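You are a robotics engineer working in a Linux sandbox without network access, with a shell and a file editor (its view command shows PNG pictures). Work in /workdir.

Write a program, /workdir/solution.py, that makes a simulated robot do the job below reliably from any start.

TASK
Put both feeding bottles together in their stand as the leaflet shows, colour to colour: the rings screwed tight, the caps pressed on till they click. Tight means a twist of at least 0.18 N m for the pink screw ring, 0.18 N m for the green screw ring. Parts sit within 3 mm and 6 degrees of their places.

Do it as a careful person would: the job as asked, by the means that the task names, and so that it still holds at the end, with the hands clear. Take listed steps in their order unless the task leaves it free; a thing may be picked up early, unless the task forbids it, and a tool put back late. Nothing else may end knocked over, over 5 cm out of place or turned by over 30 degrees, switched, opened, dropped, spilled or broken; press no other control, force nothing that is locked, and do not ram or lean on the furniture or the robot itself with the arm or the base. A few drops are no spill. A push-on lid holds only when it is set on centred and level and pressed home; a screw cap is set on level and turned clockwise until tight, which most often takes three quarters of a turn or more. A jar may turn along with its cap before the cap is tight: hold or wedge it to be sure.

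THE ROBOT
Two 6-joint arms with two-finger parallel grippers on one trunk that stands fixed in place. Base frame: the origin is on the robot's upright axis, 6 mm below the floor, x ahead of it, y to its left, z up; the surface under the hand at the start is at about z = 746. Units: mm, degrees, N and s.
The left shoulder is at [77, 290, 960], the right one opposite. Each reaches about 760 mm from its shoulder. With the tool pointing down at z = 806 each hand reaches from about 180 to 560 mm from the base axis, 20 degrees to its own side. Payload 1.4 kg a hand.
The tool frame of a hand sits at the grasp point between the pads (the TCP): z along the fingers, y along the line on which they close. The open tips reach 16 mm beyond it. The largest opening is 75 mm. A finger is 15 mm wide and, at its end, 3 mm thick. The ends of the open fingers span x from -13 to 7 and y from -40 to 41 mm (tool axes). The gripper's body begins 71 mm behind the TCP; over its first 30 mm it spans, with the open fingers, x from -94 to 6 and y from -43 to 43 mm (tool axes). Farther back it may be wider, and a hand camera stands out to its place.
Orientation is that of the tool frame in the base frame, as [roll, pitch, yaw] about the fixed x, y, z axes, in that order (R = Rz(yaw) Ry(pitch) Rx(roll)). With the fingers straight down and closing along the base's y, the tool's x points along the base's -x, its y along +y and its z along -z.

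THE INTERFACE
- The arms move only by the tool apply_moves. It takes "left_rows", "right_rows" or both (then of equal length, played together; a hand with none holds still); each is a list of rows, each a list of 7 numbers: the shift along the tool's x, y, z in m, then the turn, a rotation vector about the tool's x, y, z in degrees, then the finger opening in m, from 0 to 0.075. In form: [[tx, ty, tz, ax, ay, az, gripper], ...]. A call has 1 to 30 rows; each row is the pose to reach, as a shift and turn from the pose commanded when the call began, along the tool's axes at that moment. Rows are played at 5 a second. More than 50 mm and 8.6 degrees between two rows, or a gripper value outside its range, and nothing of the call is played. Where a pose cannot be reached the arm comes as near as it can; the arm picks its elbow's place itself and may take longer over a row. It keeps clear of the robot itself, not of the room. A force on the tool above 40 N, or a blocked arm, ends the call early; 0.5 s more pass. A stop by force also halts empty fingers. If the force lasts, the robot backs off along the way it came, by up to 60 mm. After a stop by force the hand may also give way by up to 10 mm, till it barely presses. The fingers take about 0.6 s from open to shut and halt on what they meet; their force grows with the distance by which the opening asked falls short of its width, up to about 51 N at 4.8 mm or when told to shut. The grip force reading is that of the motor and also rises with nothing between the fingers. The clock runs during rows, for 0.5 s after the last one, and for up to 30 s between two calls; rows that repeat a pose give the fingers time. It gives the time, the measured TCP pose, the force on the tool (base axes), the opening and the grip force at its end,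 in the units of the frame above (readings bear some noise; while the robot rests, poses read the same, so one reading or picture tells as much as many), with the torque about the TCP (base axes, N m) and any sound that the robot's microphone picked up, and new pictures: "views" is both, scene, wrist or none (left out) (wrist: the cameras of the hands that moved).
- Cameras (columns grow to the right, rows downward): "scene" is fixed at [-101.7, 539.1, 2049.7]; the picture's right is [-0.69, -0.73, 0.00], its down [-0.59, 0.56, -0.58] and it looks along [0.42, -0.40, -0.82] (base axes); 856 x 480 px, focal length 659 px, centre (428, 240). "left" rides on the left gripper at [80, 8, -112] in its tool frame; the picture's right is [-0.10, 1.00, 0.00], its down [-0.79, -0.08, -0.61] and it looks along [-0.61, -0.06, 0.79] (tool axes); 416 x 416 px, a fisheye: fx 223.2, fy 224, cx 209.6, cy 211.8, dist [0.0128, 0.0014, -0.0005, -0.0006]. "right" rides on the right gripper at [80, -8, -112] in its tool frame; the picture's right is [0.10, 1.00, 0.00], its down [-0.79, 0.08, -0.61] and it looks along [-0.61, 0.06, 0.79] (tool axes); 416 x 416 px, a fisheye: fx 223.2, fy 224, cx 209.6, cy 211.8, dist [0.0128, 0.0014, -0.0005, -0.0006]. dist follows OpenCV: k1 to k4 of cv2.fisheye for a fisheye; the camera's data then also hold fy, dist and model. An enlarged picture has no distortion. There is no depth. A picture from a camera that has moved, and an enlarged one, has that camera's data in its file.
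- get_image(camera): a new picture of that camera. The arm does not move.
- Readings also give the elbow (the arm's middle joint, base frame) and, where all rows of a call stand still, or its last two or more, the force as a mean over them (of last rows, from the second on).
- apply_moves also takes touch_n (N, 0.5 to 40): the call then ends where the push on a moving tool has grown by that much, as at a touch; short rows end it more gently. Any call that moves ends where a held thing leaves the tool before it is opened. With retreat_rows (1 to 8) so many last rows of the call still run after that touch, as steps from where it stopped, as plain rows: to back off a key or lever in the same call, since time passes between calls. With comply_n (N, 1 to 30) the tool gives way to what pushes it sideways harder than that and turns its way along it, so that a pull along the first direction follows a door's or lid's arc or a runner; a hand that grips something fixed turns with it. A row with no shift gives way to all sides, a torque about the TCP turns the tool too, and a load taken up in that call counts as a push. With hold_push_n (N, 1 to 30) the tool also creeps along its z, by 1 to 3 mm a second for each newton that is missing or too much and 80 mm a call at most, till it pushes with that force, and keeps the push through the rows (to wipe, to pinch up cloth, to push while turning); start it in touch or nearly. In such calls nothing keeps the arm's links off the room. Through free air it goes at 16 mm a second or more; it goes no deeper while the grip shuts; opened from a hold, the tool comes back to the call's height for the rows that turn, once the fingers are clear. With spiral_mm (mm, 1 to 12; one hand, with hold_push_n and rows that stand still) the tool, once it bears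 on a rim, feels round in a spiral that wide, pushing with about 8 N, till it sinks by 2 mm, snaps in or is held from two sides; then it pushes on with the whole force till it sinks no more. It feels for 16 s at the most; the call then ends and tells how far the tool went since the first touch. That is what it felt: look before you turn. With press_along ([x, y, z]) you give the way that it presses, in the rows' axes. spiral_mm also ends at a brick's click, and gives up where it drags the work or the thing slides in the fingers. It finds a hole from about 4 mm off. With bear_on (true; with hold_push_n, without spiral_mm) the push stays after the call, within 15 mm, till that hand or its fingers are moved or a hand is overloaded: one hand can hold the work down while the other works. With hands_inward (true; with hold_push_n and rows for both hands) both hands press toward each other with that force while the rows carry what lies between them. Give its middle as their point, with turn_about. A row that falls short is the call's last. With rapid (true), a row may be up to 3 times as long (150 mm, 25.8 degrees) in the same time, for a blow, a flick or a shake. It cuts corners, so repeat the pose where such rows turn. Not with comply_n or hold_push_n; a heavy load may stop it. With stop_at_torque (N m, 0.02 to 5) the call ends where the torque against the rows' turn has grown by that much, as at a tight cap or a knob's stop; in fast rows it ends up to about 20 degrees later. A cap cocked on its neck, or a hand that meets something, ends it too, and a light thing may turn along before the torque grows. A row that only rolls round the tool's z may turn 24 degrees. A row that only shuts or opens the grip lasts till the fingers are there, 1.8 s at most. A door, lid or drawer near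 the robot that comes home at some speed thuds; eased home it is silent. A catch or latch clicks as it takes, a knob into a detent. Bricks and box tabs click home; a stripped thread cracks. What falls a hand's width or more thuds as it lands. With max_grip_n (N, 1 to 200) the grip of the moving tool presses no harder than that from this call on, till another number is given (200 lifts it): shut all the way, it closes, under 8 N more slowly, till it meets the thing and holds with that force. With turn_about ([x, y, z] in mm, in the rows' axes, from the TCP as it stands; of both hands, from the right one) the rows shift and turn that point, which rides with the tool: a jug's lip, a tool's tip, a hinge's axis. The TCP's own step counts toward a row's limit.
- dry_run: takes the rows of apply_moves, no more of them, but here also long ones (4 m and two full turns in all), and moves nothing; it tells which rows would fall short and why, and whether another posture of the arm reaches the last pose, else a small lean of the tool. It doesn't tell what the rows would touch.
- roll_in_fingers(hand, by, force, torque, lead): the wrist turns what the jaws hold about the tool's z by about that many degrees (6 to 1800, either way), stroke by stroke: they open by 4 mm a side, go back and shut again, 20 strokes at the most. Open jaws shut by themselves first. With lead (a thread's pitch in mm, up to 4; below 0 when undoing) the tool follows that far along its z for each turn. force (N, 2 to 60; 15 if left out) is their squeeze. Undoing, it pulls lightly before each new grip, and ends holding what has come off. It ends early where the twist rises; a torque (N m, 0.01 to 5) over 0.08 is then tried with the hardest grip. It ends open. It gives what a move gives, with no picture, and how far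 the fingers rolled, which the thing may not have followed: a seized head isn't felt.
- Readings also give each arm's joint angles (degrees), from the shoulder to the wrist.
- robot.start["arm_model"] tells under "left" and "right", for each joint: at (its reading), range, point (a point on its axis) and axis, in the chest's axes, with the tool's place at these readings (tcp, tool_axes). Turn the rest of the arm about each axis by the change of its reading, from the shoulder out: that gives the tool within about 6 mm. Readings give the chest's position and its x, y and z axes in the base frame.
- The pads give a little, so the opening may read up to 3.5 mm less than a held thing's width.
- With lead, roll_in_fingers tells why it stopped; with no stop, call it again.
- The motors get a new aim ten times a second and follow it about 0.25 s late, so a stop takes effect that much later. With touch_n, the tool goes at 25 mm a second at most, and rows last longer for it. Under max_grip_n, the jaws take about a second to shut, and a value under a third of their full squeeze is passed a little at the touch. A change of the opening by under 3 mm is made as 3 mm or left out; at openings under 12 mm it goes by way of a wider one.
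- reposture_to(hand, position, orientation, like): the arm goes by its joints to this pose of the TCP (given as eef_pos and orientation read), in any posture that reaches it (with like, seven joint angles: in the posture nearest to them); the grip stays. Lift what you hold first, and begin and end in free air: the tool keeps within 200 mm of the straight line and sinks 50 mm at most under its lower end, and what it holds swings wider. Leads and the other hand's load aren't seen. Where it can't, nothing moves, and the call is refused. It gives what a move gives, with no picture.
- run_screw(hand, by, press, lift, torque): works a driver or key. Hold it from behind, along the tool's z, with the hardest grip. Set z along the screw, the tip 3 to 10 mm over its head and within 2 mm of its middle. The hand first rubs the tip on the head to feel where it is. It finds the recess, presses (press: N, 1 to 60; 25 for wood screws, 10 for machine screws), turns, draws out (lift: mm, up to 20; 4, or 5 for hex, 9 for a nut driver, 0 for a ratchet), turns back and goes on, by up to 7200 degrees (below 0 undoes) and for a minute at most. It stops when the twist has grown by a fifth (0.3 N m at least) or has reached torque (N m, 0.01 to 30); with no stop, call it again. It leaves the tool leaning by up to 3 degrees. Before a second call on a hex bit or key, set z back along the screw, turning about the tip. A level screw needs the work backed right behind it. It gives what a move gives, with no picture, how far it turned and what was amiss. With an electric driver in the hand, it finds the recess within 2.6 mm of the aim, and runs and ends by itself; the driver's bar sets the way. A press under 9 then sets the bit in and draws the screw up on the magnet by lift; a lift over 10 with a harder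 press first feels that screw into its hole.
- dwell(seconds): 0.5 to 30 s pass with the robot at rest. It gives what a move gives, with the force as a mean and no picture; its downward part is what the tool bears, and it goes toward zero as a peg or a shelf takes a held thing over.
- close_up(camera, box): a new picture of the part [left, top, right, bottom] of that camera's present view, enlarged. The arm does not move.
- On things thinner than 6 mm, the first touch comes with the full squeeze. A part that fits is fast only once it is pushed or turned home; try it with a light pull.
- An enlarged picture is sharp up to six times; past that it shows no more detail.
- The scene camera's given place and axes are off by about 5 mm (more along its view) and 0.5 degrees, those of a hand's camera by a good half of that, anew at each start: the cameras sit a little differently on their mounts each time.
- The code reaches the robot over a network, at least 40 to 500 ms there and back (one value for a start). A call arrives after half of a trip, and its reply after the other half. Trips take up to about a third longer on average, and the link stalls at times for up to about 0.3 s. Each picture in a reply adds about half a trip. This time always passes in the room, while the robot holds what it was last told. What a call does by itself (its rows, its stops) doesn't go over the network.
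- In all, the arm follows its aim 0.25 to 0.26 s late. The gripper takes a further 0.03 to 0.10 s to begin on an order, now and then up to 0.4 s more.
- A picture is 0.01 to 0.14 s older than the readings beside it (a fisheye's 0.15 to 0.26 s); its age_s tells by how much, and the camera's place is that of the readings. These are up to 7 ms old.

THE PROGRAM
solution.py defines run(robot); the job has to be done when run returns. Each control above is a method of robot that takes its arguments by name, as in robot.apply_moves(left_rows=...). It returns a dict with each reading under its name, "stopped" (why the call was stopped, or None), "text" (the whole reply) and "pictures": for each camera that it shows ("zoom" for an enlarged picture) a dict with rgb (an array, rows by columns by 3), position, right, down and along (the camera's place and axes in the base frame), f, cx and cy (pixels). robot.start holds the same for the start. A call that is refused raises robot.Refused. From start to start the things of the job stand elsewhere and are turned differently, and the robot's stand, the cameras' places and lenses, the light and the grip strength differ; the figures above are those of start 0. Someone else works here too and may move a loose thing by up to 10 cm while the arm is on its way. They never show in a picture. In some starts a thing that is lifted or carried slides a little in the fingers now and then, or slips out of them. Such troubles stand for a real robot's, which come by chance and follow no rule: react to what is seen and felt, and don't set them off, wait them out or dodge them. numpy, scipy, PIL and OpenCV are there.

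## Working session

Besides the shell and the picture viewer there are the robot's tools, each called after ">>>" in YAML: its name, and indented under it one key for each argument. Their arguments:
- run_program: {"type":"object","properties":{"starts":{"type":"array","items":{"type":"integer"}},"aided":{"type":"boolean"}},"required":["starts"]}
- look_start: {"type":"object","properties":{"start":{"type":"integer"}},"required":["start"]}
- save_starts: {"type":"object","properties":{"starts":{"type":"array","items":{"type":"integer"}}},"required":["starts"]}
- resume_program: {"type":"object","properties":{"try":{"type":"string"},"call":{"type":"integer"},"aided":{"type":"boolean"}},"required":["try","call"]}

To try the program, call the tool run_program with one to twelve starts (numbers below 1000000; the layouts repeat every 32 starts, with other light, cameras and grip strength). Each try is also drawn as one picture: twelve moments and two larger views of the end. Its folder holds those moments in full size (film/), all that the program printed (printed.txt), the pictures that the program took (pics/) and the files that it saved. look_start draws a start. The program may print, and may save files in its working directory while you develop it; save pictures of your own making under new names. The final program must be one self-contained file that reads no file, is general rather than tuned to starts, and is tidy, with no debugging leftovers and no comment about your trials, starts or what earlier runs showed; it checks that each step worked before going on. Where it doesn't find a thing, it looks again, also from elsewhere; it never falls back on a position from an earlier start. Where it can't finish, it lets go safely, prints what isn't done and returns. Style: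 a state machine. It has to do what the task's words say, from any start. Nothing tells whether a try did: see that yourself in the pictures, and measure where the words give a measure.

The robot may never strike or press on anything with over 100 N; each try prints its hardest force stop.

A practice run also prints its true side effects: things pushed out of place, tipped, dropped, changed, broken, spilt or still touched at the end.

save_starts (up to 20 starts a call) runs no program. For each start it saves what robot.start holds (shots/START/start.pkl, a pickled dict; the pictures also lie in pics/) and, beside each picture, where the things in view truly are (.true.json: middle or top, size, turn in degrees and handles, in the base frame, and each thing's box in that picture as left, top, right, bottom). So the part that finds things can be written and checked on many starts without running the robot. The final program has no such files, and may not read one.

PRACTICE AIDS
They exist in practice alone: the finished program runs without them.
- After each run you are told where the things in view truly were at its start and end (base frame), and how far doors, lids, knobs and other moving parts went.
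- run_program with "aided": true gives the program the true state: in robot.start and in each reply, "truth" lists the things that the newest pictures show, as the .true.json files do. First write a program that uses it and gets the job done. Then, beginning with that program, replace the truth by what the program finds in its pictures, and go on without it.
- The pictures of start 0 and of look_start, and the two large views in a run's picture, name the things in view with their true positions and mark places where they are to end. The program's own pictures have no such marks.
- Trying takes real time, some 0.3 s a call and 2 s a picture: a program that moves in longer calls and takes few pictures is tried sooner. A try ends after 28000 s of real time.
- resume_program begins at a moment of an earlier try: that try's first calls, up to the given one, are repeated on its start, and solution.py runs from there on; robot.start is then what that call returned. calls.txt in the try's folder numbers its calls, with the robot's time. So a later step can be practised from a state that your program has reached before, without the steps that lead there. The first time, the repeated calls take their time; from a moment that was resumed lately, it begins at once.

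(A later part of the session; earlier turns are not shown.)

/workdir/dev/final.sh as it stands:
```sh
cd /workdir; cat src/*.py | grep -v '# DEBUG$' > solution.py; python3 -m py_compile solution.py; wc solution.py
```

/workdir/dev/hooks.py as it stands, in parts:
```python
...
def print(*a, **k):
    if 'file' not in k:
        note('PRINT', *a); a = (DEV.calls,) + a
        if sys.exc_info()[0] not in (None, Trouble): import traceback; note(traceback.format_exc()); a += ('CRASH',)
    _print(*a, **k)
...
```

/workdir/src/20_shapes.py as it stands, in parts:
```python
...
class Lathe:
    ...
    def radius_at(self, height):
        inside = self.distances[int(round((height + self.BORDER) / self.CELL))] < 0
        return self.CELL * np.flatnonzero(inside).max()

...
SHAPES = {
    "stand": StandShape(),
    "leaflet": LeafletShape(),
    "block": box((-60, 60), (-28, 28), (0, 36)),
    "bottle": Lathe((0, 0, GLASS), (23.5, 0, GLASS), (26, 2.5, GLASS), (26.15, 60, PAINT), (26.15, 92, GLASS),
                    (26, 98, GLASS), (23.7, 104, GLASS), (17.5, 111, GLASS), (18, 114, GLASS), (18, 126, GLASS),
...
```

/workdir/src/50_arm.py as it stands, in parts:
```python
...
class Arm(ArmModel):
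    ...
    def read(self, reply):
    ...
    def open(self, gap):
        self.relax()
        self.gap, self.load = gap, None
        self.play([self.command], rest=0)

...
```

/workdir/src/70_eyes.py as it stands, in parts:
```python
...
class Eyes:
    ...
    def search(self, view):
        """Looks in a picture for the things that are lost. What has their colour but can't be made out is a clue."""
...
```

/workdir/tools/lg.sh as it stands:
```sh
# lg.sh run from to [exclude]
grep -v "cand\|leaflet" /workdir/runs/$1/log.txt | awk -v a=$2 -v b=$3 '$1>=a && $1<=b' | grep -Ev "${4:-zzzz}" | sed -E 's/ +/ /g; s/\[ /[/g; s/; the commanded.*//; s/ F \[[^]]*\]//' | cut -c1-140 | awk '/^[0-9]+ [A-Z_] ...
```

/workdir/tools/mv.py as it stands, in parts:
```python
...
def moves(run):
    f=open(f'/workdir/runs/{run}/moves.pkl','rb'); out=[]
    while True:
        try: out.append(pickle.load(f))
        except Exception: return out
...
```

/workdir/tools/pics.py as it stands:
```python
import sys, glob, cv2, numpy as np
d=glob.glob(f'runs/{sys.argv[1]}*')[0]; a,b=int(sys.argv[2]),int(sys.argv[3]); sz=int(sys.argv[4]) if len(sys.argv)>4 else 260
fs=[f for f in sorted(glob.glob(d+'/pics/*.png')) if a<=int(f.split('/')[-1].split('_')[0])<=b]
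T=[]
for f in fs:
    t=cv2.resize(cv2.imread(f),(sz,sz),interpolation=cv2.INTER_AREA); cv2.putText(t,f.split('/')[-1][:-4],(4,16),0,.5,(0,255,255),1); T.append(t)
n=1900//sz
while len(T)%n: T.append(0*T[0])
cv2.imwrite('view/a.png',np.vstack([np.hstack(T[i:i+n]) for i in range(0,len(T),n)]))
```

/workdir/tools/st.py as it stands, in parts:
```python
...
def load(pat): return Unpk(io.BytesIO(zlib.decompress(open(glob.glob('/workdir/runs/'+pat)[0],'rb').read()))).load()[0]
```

```bash
cd /workdir && bash tools/lg.sh 055_start1021 180 250 | head -70; python3 tools/pics.py 054_start1036 215 400 190
```

```text
180 settle [-0.8 0.1 8.5 -0.7 -0.6 0.1] -> [0.5 -0. 1. -0.2 -0.2 -0.2] 3
LOWER 181 settle [0.5 -0. 10. -0.2 -0.2 -0.2] -> [0.8 -0.5 2.1 0. 0.5 0. ] 1
181 settle [0.8 -0.5 2.1 0. 0.5 0. ] -> [0.8 -0.5 2.1 0. 0.5 0. ] 0
RELEASE 183 line [1. -0.8 -1.7 -0.1 -0.2 -0. ] 57.7
CHECK 184 saw l pink bottle 0.81 1.00 s1 [453.6 73.3 803.4] err [-0.4 -0.7 0.4] tilt 0/0
184 saw l amber teat 0.99 1.00 s0 [453.1 74.7 894.5] err [-1.9 -0.3 2.5] tilt 1/0
184 find_at True amber teat ['0.99 1.00', '0.99 1.00'] [-0.5 1.4 2.1 -0.6 -0.4 0. ]
CHOOSE 184 PICK right amber teat to green bottle cost 2 alpha 25 h 16 [37. 29. 36. -90. -2. -6.] 
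187 settle [-0.2 -2.1 1.8 -0. 0.4 -0.5] -> [-0.2 -2.1 1.8 -0. 0.4 -0.5] 0
188 saw r amber teat 0.85 1.00 s1 [374.5 -85.9 752.1] err [-0.5 0.1 0.1] tilt 0/0
189 line [1.5 0.1 0.1 0. -0.1 -0.4] 57.0
190 saw r amber teat 0.86 1.00 s1 [374.7 -86. 752.2] err [-0.3 0. 0.2] tilt 0/0
192 settle [0.9 0.6 1.8 0.1 -0. -0.2] -> [-0.9 -0.5 0. -0.2 0.4 -0.2] 2
193 shut 21.2
LIFT 194 line [-0.6 -1.8 -1.1 -0.1 0.2 -0.2] 21.2
CARRY 197 in hand True amber teat 0.89 0.61 5 [-0.5 -0.2 -0.8 -0.1 1.5 0.3] err [-0.6 -0.9 -0.9] tilt 2/0
197 settle [-1.8 -0.1 1.2 -1. 1.2 0.2] -> [-1.8 -0.1 1.2 -1. 1.2 0.2] 0
ALIGN 198 line [-0.2 0.6 -0.9 -0.1 0. 0.2] 21.2
199 saw r green bottle 0.86 1.00 s1 [469. -29.4 803.1] err [-0. -0.4 0.1] tilt 0/0
199 in hand True amber teat 0.94 0.60 1 [0.1 -0.1 -0.3 0. 1.2 0.1] err [-1.3 -1.3 0.1] tilt 1/2
206 settle [-0.6 0.6 6.1 -0.9 1. 0. ] -> [0.7 0.6 0.1 -0.8 0.8 0.1] 7
LOWER 209 settle [0.7 0.6 9.1 -0.8 0.8 0.1] -> [2.3 1.5 3.5 -0.7 0.9 -0.3] 3
212 settle [2.3 1.5 3.5 -0.7 0.9 -0.3] -> [3.5 2.4 3.3 -0.4 0.7 -0.4] 3
ALIGN 213 line [-1.6 0.5 -1.2 -0.2 0.6 -0. ] 20.9
214 saw r green bottle 0.86 1.00 s12 [468.9 -29.5 803. ] err [-0.1 -0.5 0. ] tilt 0/0
214 in hand True amber teat 0.92 0.56 1 [-0.6 -0.3 -1. -0.3 4.7 0.4] err [-1. -0.8 1.6] tilt 5/5
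224 settle [-0.3 0.8 8.1 -2.8 4.3 -0.2] -> [2.2 2. 1.5 -1.9 2.5 0.3] 10
LOWER 227 settle [2.2 2. 10.5 -1.9 2.5 0.3] -> [0.8 0.6 -0.1 -2.4 3.3 0.2] 3
230 settle [0.8 0.6 -0.1 -2.4 3.3 0.2] -> [-1.2 -0.6 -1.9 -2.4 3.4 0.1] 3
RELEASE 232 line [-0.8 0.3 -0.8 0. -0. 0.1] 57.7
CHECK 233 saw r green bottle 0.84 1.00 s1 [469.6 -28.4 803. ] err [0.6 0.6 0. ] tilt 0/0
233 saw r amber teat 0.95 1.00 s0 [466.5 -30.3 893.9] err [-1.5 -0.3 1.9] tilt 1/0
233 find_at True amber teat ['0.95 1.00', '0.95 1.00'] [-3. -1.9 1.8 0.3 -0.6 0.1]
233 LOST amber teat
233 PRINT check: the amber teat does not sit in its place
RECOVER CHOOSE SEARCH 238 saw l amber teat 0.97 1.00 s0 [466.2 -28.7 893.4] err [-1.8 1.3 1.4] tilt 1/0
238 find_at True amber teat ['0.97 1.00', '0.97 1.00'] [-2.8 -0.2 1.3 -0.6 -1.2 0. ]
CHOOSE 238 PICK right green ring to green bottle cost 7 alpha 35 h 12 [56. 37. 27. -93. -19. -31.] 
243 settle [4.3 1.8 3.2 0.4 -0.3 -0.1] -> [3.2 0.9 2.9 0.2 -0. -0.1] 1
244 saw r green ring 0.94 1.00 s4 [347. 30.8 743.8] err [0. -0.2 -0.2] tilt 0/0
245 line [0.6 0.9 1.5 0.2 -0. 0. ] 74.8
246 saw r green ring 0.85 1.00 s3 [347. 30.9 743.8] err [-0. -0.1 -0.2] tilt 0/0
```

View /workdir/view/a.png

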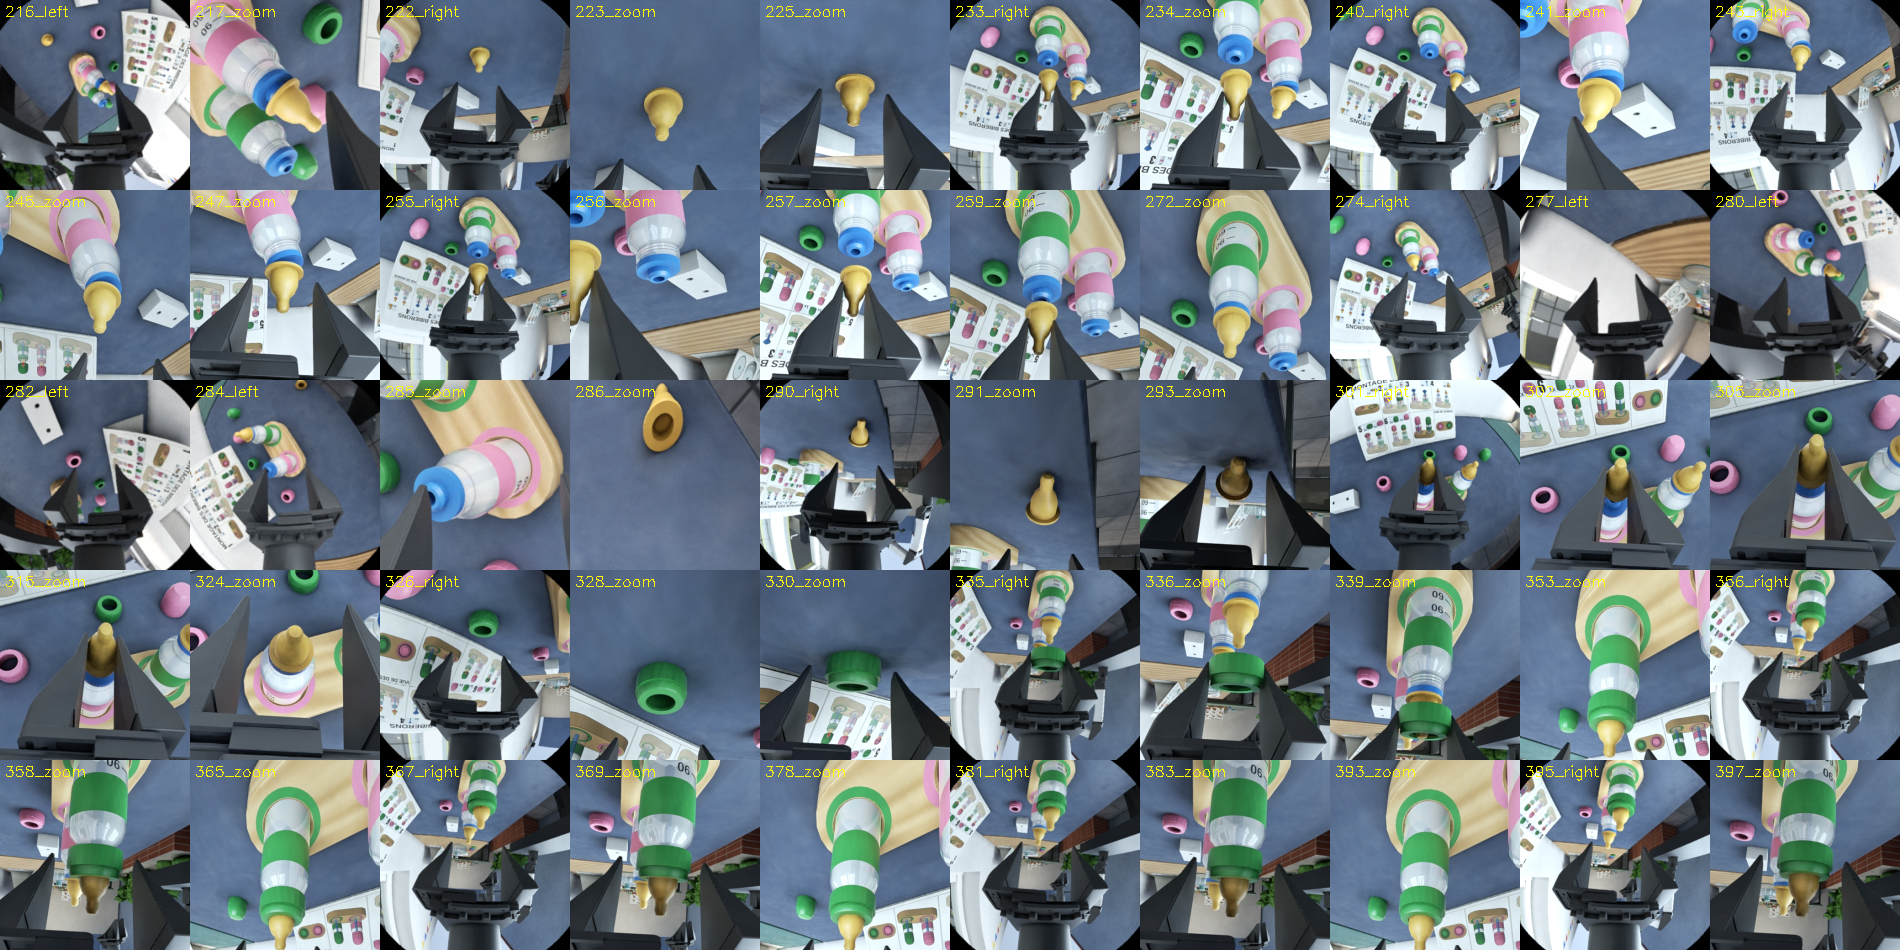

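```bash
cd /workdir && cat > tools/calls.py <<'EOF'
import sys,glob,json
d=glob.glob(f'runs/{sys.argv[1]}*')[0]; a,b=int(sys.argv[2]),int(sys.argv[3])
pics=[f for f in sorted(glob.glob(d+'/pics/*.png')) if not f.split('/')[-1].startswith('000')]
it=iter(pics); t0=0; n=0; out=[]
for l in open(d+'/calls.txt'):
    k,t,_,c=l.split()[:4]; t=float(t)
    if c in('get_image','close_up'):
        f=next(it); n=int(f.split('/')[-1][:3]); s=f"\n[{k}] pic {n} {json.load(open(f[:-3]+'json'))['position']}"
    else: s=f'{t-t0:.1f}'
    t0=t
    if a<=n<=b: out.append(s)
print(' '.join(out))
EOF
python3 tools/calls.py 054_start1034 188 250; python3 tools/pics.py 053_start1024 300 440 190; python3 - <<'EOF'
import glob,pickle,numpy as np
R=[]
for f in glob.glob('/workdir/runs/05[25]_*/moves.pkl')+glob.glob('/workdir/runs/044_*/moves.pkl'):
    h=open(f,'rb'); M=[]
    while True:
        try: M.append(pickle.load(h))
        except Exception: break
    for p,m,n in zip(M,M[1:],M[2:]):
        if m['why'][0]=='shut' and 55<p['opening']<60: R.append((round(m['t1']-m['t0'],1),m['opening'],n['opening']))
print(sorted(R))
EOF
```

```text
[157] pic 188 [319.7, -385.0, 878.5] 
[158] pic 189 [319.7, -385.0, 878.5] 2.1 
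[160] pic 191 [318.5, -383.4, 819.3] 4.2 2.3 5.1 
[164] pic 195 [401.2, -210.9, 997.0] 
[165] pic 196 [401.2, -210.9, 997.0] 1.6 
[167] pic 199 [400.9, -206.3, 979.3] 1.7 1.5 1.4 1.5 1.9 1.5 1.4 1.1 1.9 
[177] pic 209 [402.5, -208.9, 1008.5] 5.4 
[179] pic 212 [312.0, 89.9, 863.6] 
[180] pic 213 [312.0, 89.9, 863.6] 2.4 
[182] pic 215 [311.2, 90.9, 804.1] 1.6 1.5 1.4 1.5 1.5 2.6 1.3 2.2 
[191] pic 224 [313.2, 87.6, 860.7] 
[192] pic 225 [313.2, 87.6, 860.7] 2.4 
[194] pic 228 [311.7, 91.5, 805.5] 1.6 1.5 2.6 2.3 1.7 1.2 1.9 
[202] pic 236 [313.0, 85.0, 879.7] 
[203] pic 237 [313.0, 85.0, 879.7] 3.0 
[205] pic 240 [309.5, 82.7, 840.6] 
[206] pic 241 [309.5, 82.7, 840.6] 2.3 
[208] pic 243 [308.3, 82.4, 782.7] 1.6 2.7 2.3 3.6 
[213] pic 248 [442.3, -91.3, 954.4] 
[214] pic 249 [442.3, -91.3, 954.4] 1.7 1.4
[(2.4, 31.4, 74.9), (2.6, 29.4, 29.4), (3.0, 22.4, 22.4), (3.0, 23.5, 21.1), (3.0, 31.7, 31.7), (3.1, 21.8, 21.8), (3.1, 21.8, 21.8), (3.2, 21.1, 20.9), (3.2, 21.2, 21.2), (3.2, 21.4, 21.1), (3.2, 21.6, 21.6), (3.2, 21.6, 21.6), (3.2, 21.8, 21.8), (3.2, 21.8, 21.8), (3.2, 21.8, 21.8), (3.2, 21.8, 21.9), (3.2, 23.2, 23.4), (3.2, 23.3, 20.4), (3.2, 23.7, 21.1), (3.3, 21.1, 21.1), (3.3, 21.2, 21.2), (3.3, 21.4, 21.4), (3.3, 21.4, 21.4), (3.3, 21.6, 0.0), (3.3, 21.6, 21.2), (3.3, 21.6, 21.6), (3.3, 21.6, 21.6), (3.3, 22.5, 21.6), (3.3, 22.8, 22.8), (3.4, 21.2, 21.2), (3.4, 21.3, 21.3), (3.4, 21.8, 21.8), (3.4, 21.8, 21.8), (3.4, 22.0, 21.6), (3.5, 21.3, 21.3), (3.5, 21.6, 21.6), (3.5, 22.7, 20.5), (3.7, 19.9, 20.9), (3.7, 20.0, 20.4), (3.7, 21.1, 20.8), (3.7, 21.1, 20.9), (3.7, 21.1, 21.3), (3.7, 21.4, 22.1), (3.7, 21.6, 21.6), (3.8, 19.8, 20.5), (3.8, 21.2, 21.2), (3.9, 18.1, 19.2), (3.9, 20.1, 20.5), (3.9, 20.5, 20.8), (3.9, 20.5, 23.2), (3.9, 21.3, 21.4), (3.9, 22.7, 22.7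), (4.0, 20.5, 21.5), (4.0, 20.8, 20.8), (4.0, 22.3, 22.4), (4.1, 20.3, 20.8), (4.1, 21.2, 21.2), (4.1, 22.1, 22.1), (4.2, 20.4, 21.4)]
```

View /workdir/view/a.png

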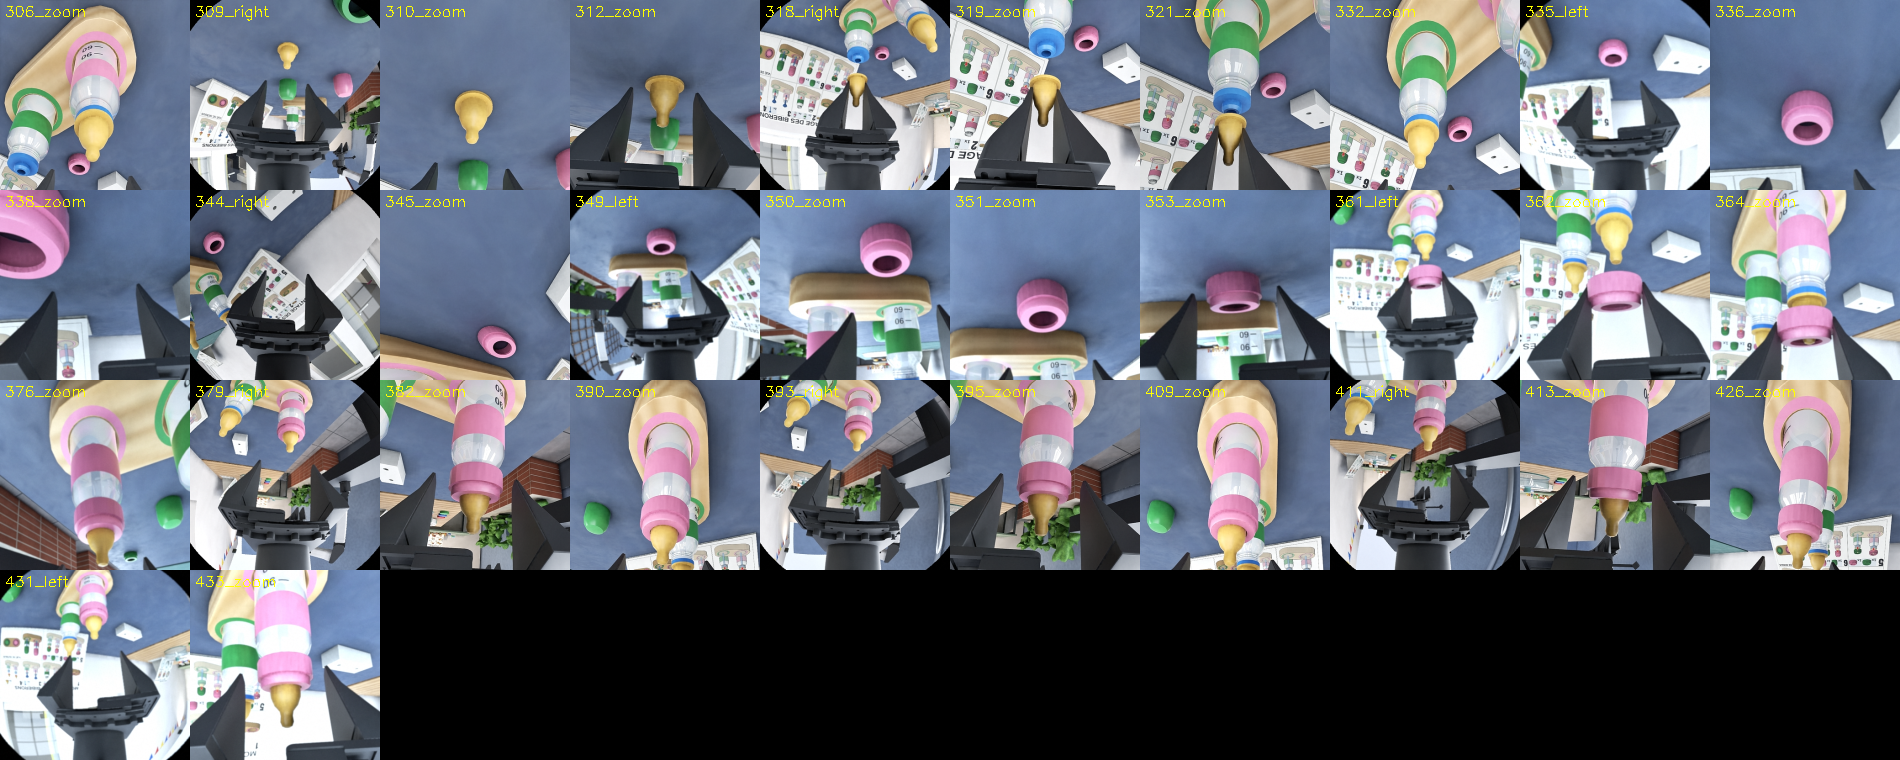

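```bash
cd /workdir && export OMP_NUM_THREADS=1 && python3 - <<'EOF'
import sys;sys.path.insert(0,'/workdir/tools');from st import *
import re,collections
R=collections.defaultdict(list)
for f in sorted(glob.glob('/workdir/runs/0[345]*_*/log.txt')):
    for blk in re.split(r'\n(?=\d+ PICK)',open(f).read())[1:]:
        h=blk.split('\n')[0]; m=re.search(r'shut ([\d.]+)',blk); hh=re.search(r' h (\d+)',h)
        if not m or not hh: continue
        k=h.split()[4]; z=float(hh[1]); z=12.5 if z==12 else z
        pr=re.search(r'PRINT (.*)',blk)
        R[k,z].append((round(float(m[1])-2*SHAPES[k].radius_at(z),1),f[14:27],h.split()[0],pr[1][:30] if pr else ''))
for k,v in R.items():
    v.sort(); print(k,len(v),2*SHAPES[k[0]].radius_at(k[1]),np.percentile([x[0] for x in v],[0,2,50,98,100]),[(float(x[0]),)+x[1:] for x in v if x[0]>1.5])
EOF
python3 tools/calls.py 053_start1024 255 300; python3 tools/pics.py 053_start1024 30 300 150
```

```text
('bottle', 86.0) 199 52.5 [-2.1 -2.  -1.5 -1.2 -1.1] []
('tube', 101.0) 221 36.0 [-2.  -1.2 -0.9 -0.5 -0.4] []
('teat', 16.0) 182 24.5 [-7.4 -4.7 -2.9  0.5  7.2] [(4.9, '044_start21/l', '184', 'carry: the amber teat or its p'), (6.9, '044_start21/l', '176', 'pick: the fingers shut to 31.4'), (7.2, '044_start21/l', '166', 'pick: the fingers shut to 31.7')]
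('ring', 12.5) 853 49.0 [-49.   -1.6  -1.1  -0.7  -0.6] []
('cap', 19.0) 144 50.0 [-3.1 -2.6 -2.  -1.4 -1. ] []
('tube', 66.0) 17 10.0 [-2.7 -2.2 -1.  -0.8 -0.8] []
('ring', 13.0) 51 49.0 [-1.6 -1.5 -1.2 -0.8 -0.8] []
('bottle', 45.0) 3 52.5 [-1.9 -1.9 -1.9 -1.7 -1.7] []
('ring', 16.0) 1 49.0 [-1.1 -1.1 -1.1 -1.1 -1.1] []

[221] pic 258 [368.9, -37.1, 1058.8] 6.1 
[223] pic 260 [453.3, 219.1, 942.8] 1.7 
[225] pic 262 [456.8, 219.0, 943.6] 2.3 
[227] pic 264 [456.3, 219.2, 885.5] 1.7 2.6 2.4 5.5 
[232] pic 270 [532.7, 103.9, 957.6] 
[233] pic 271 [532.8, 103.9, 957.6] 2.9 
[235] pic 273 [532.0, 104.0, 866.3] 1.7 1.7 1.6 1.5 1.1 2.0 
[242] pic 281 [532.5, 105.4, 897.2] 7.2 4.9 
[245] pic 284 [431.9, -264.5, 888.9] 
[246] pic 285 [431.9, -264.5, 888.9] 2.3 
[248] pic 287 [431.7, -262.5, 830.4] 1.7 1.5 3.8 2.3 4.4 
[254] pic 294 [349.9, -87.9, 1009.7] 
[255] pic 295 [349.9, -88.0, 1009.7] 1.7 
[257] pic 297 [351.3, -86.5, 994.5] 1.8 1.5 1.7 1.5 2.0 1.5 1.1 1.9
```

View /workdir/view/a.png

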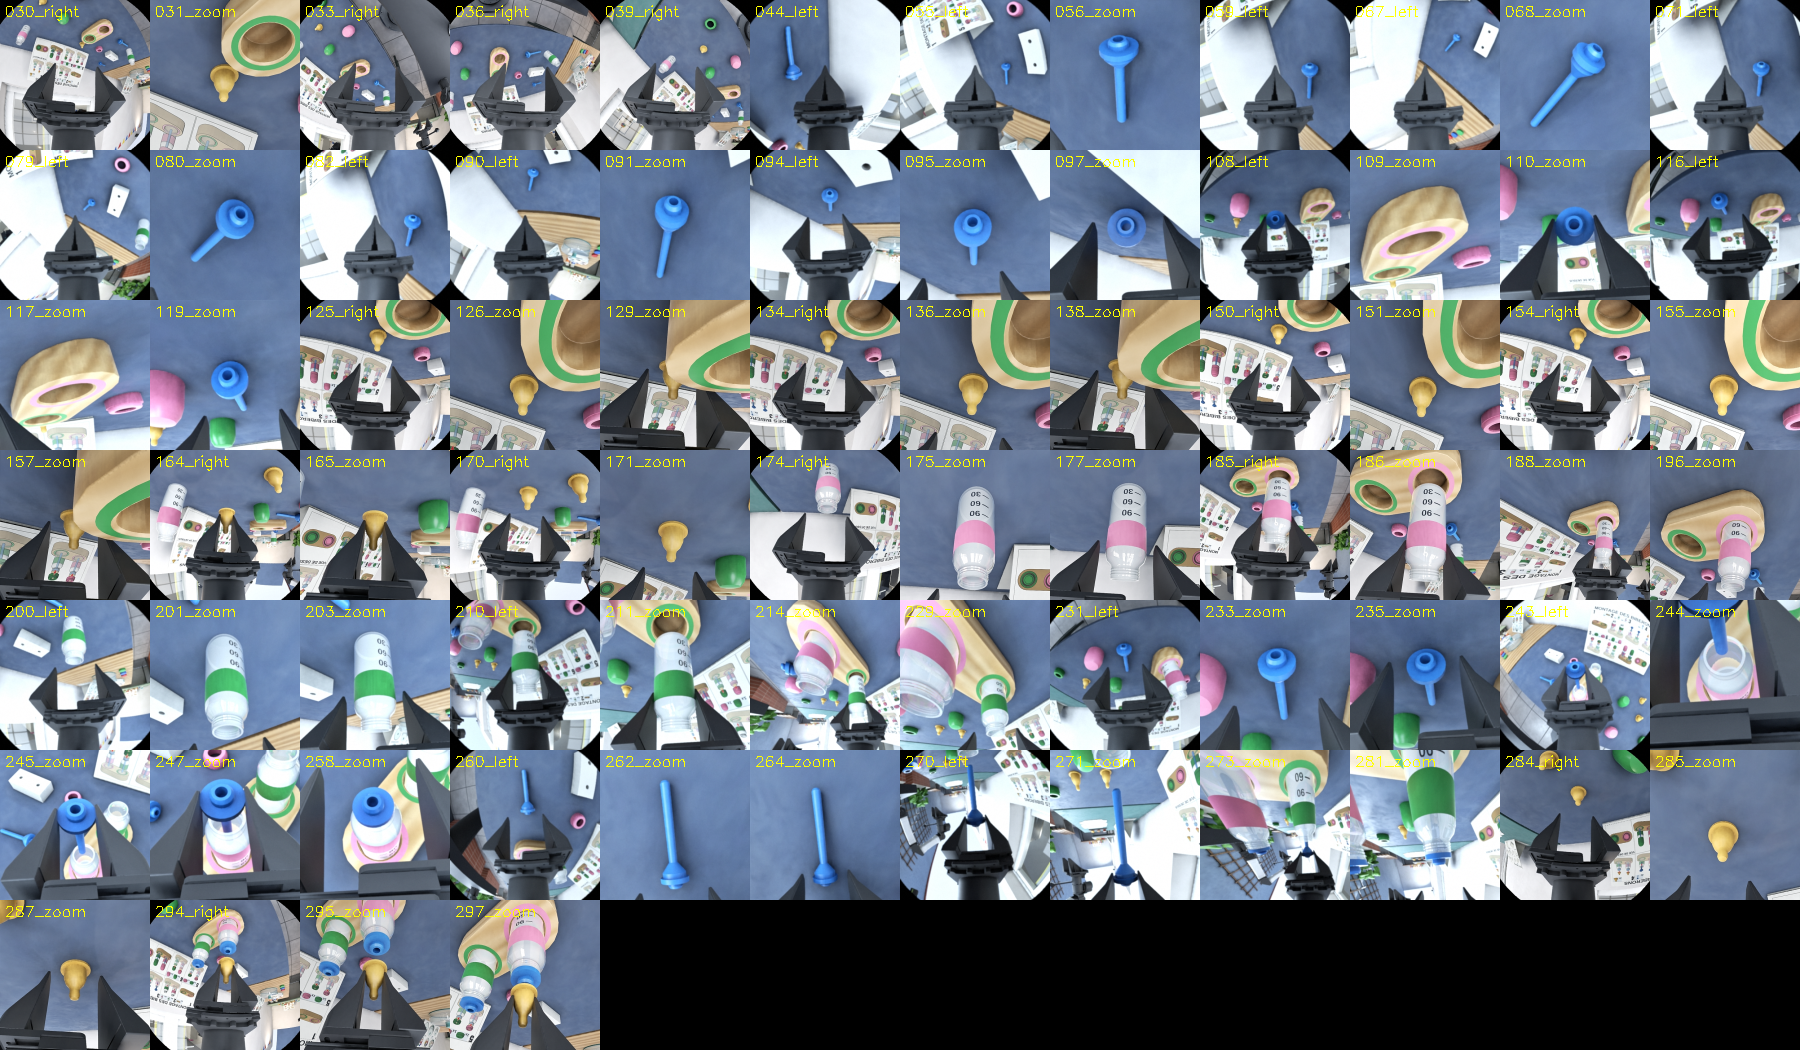

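```bash
cd /workdir && bash dev/final.sh && awk 'length>120' solution.py | wc -l && diff dev/final_053.py solution.py; cp solution.py dev/final_056.py
```

```text
  2372  13607 118737 solution.py
0
1441,1442c1441,1442
<     def find_in_hand(self, view):
<         """Measures how the load sits between the fingers. Tells whether it is found."""
---
>     def find_in_hand(self, view, most_swing=180):
>         """Measures how the load sits between the fingers, where it may have swung so far. Tells whether it is found."""
1458c1458,1459
<                 fit = max([fit, *fits(3, swung)], key=lambda one: one.merit + 0.06 * (one is fit))
---
>                 others = [one for one in fits(3, swung) if alike(one.pose, thing.pose, np.inf, most_swing)]
>                 fit = max([fit, *others], key=lambda one: one.merit + 0.06 * (one is fit))
2050c2051
<     def check_load(self, view):
---
>     def check_load(self, view, **options):
2052c2053
<         if not view.arm.holds() or (not self.eyes.find_in_hand(view) and self.move.support):
---
>         if not view.arm.holds() or (not self.eyes.find_in_hand(view, **options) and self.move.support):
2209c2210
<             self.check_load(view)
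---
>             self.check_load(view, most_swing=8)  # half hidden in its support, it can look more tilted than it is
```

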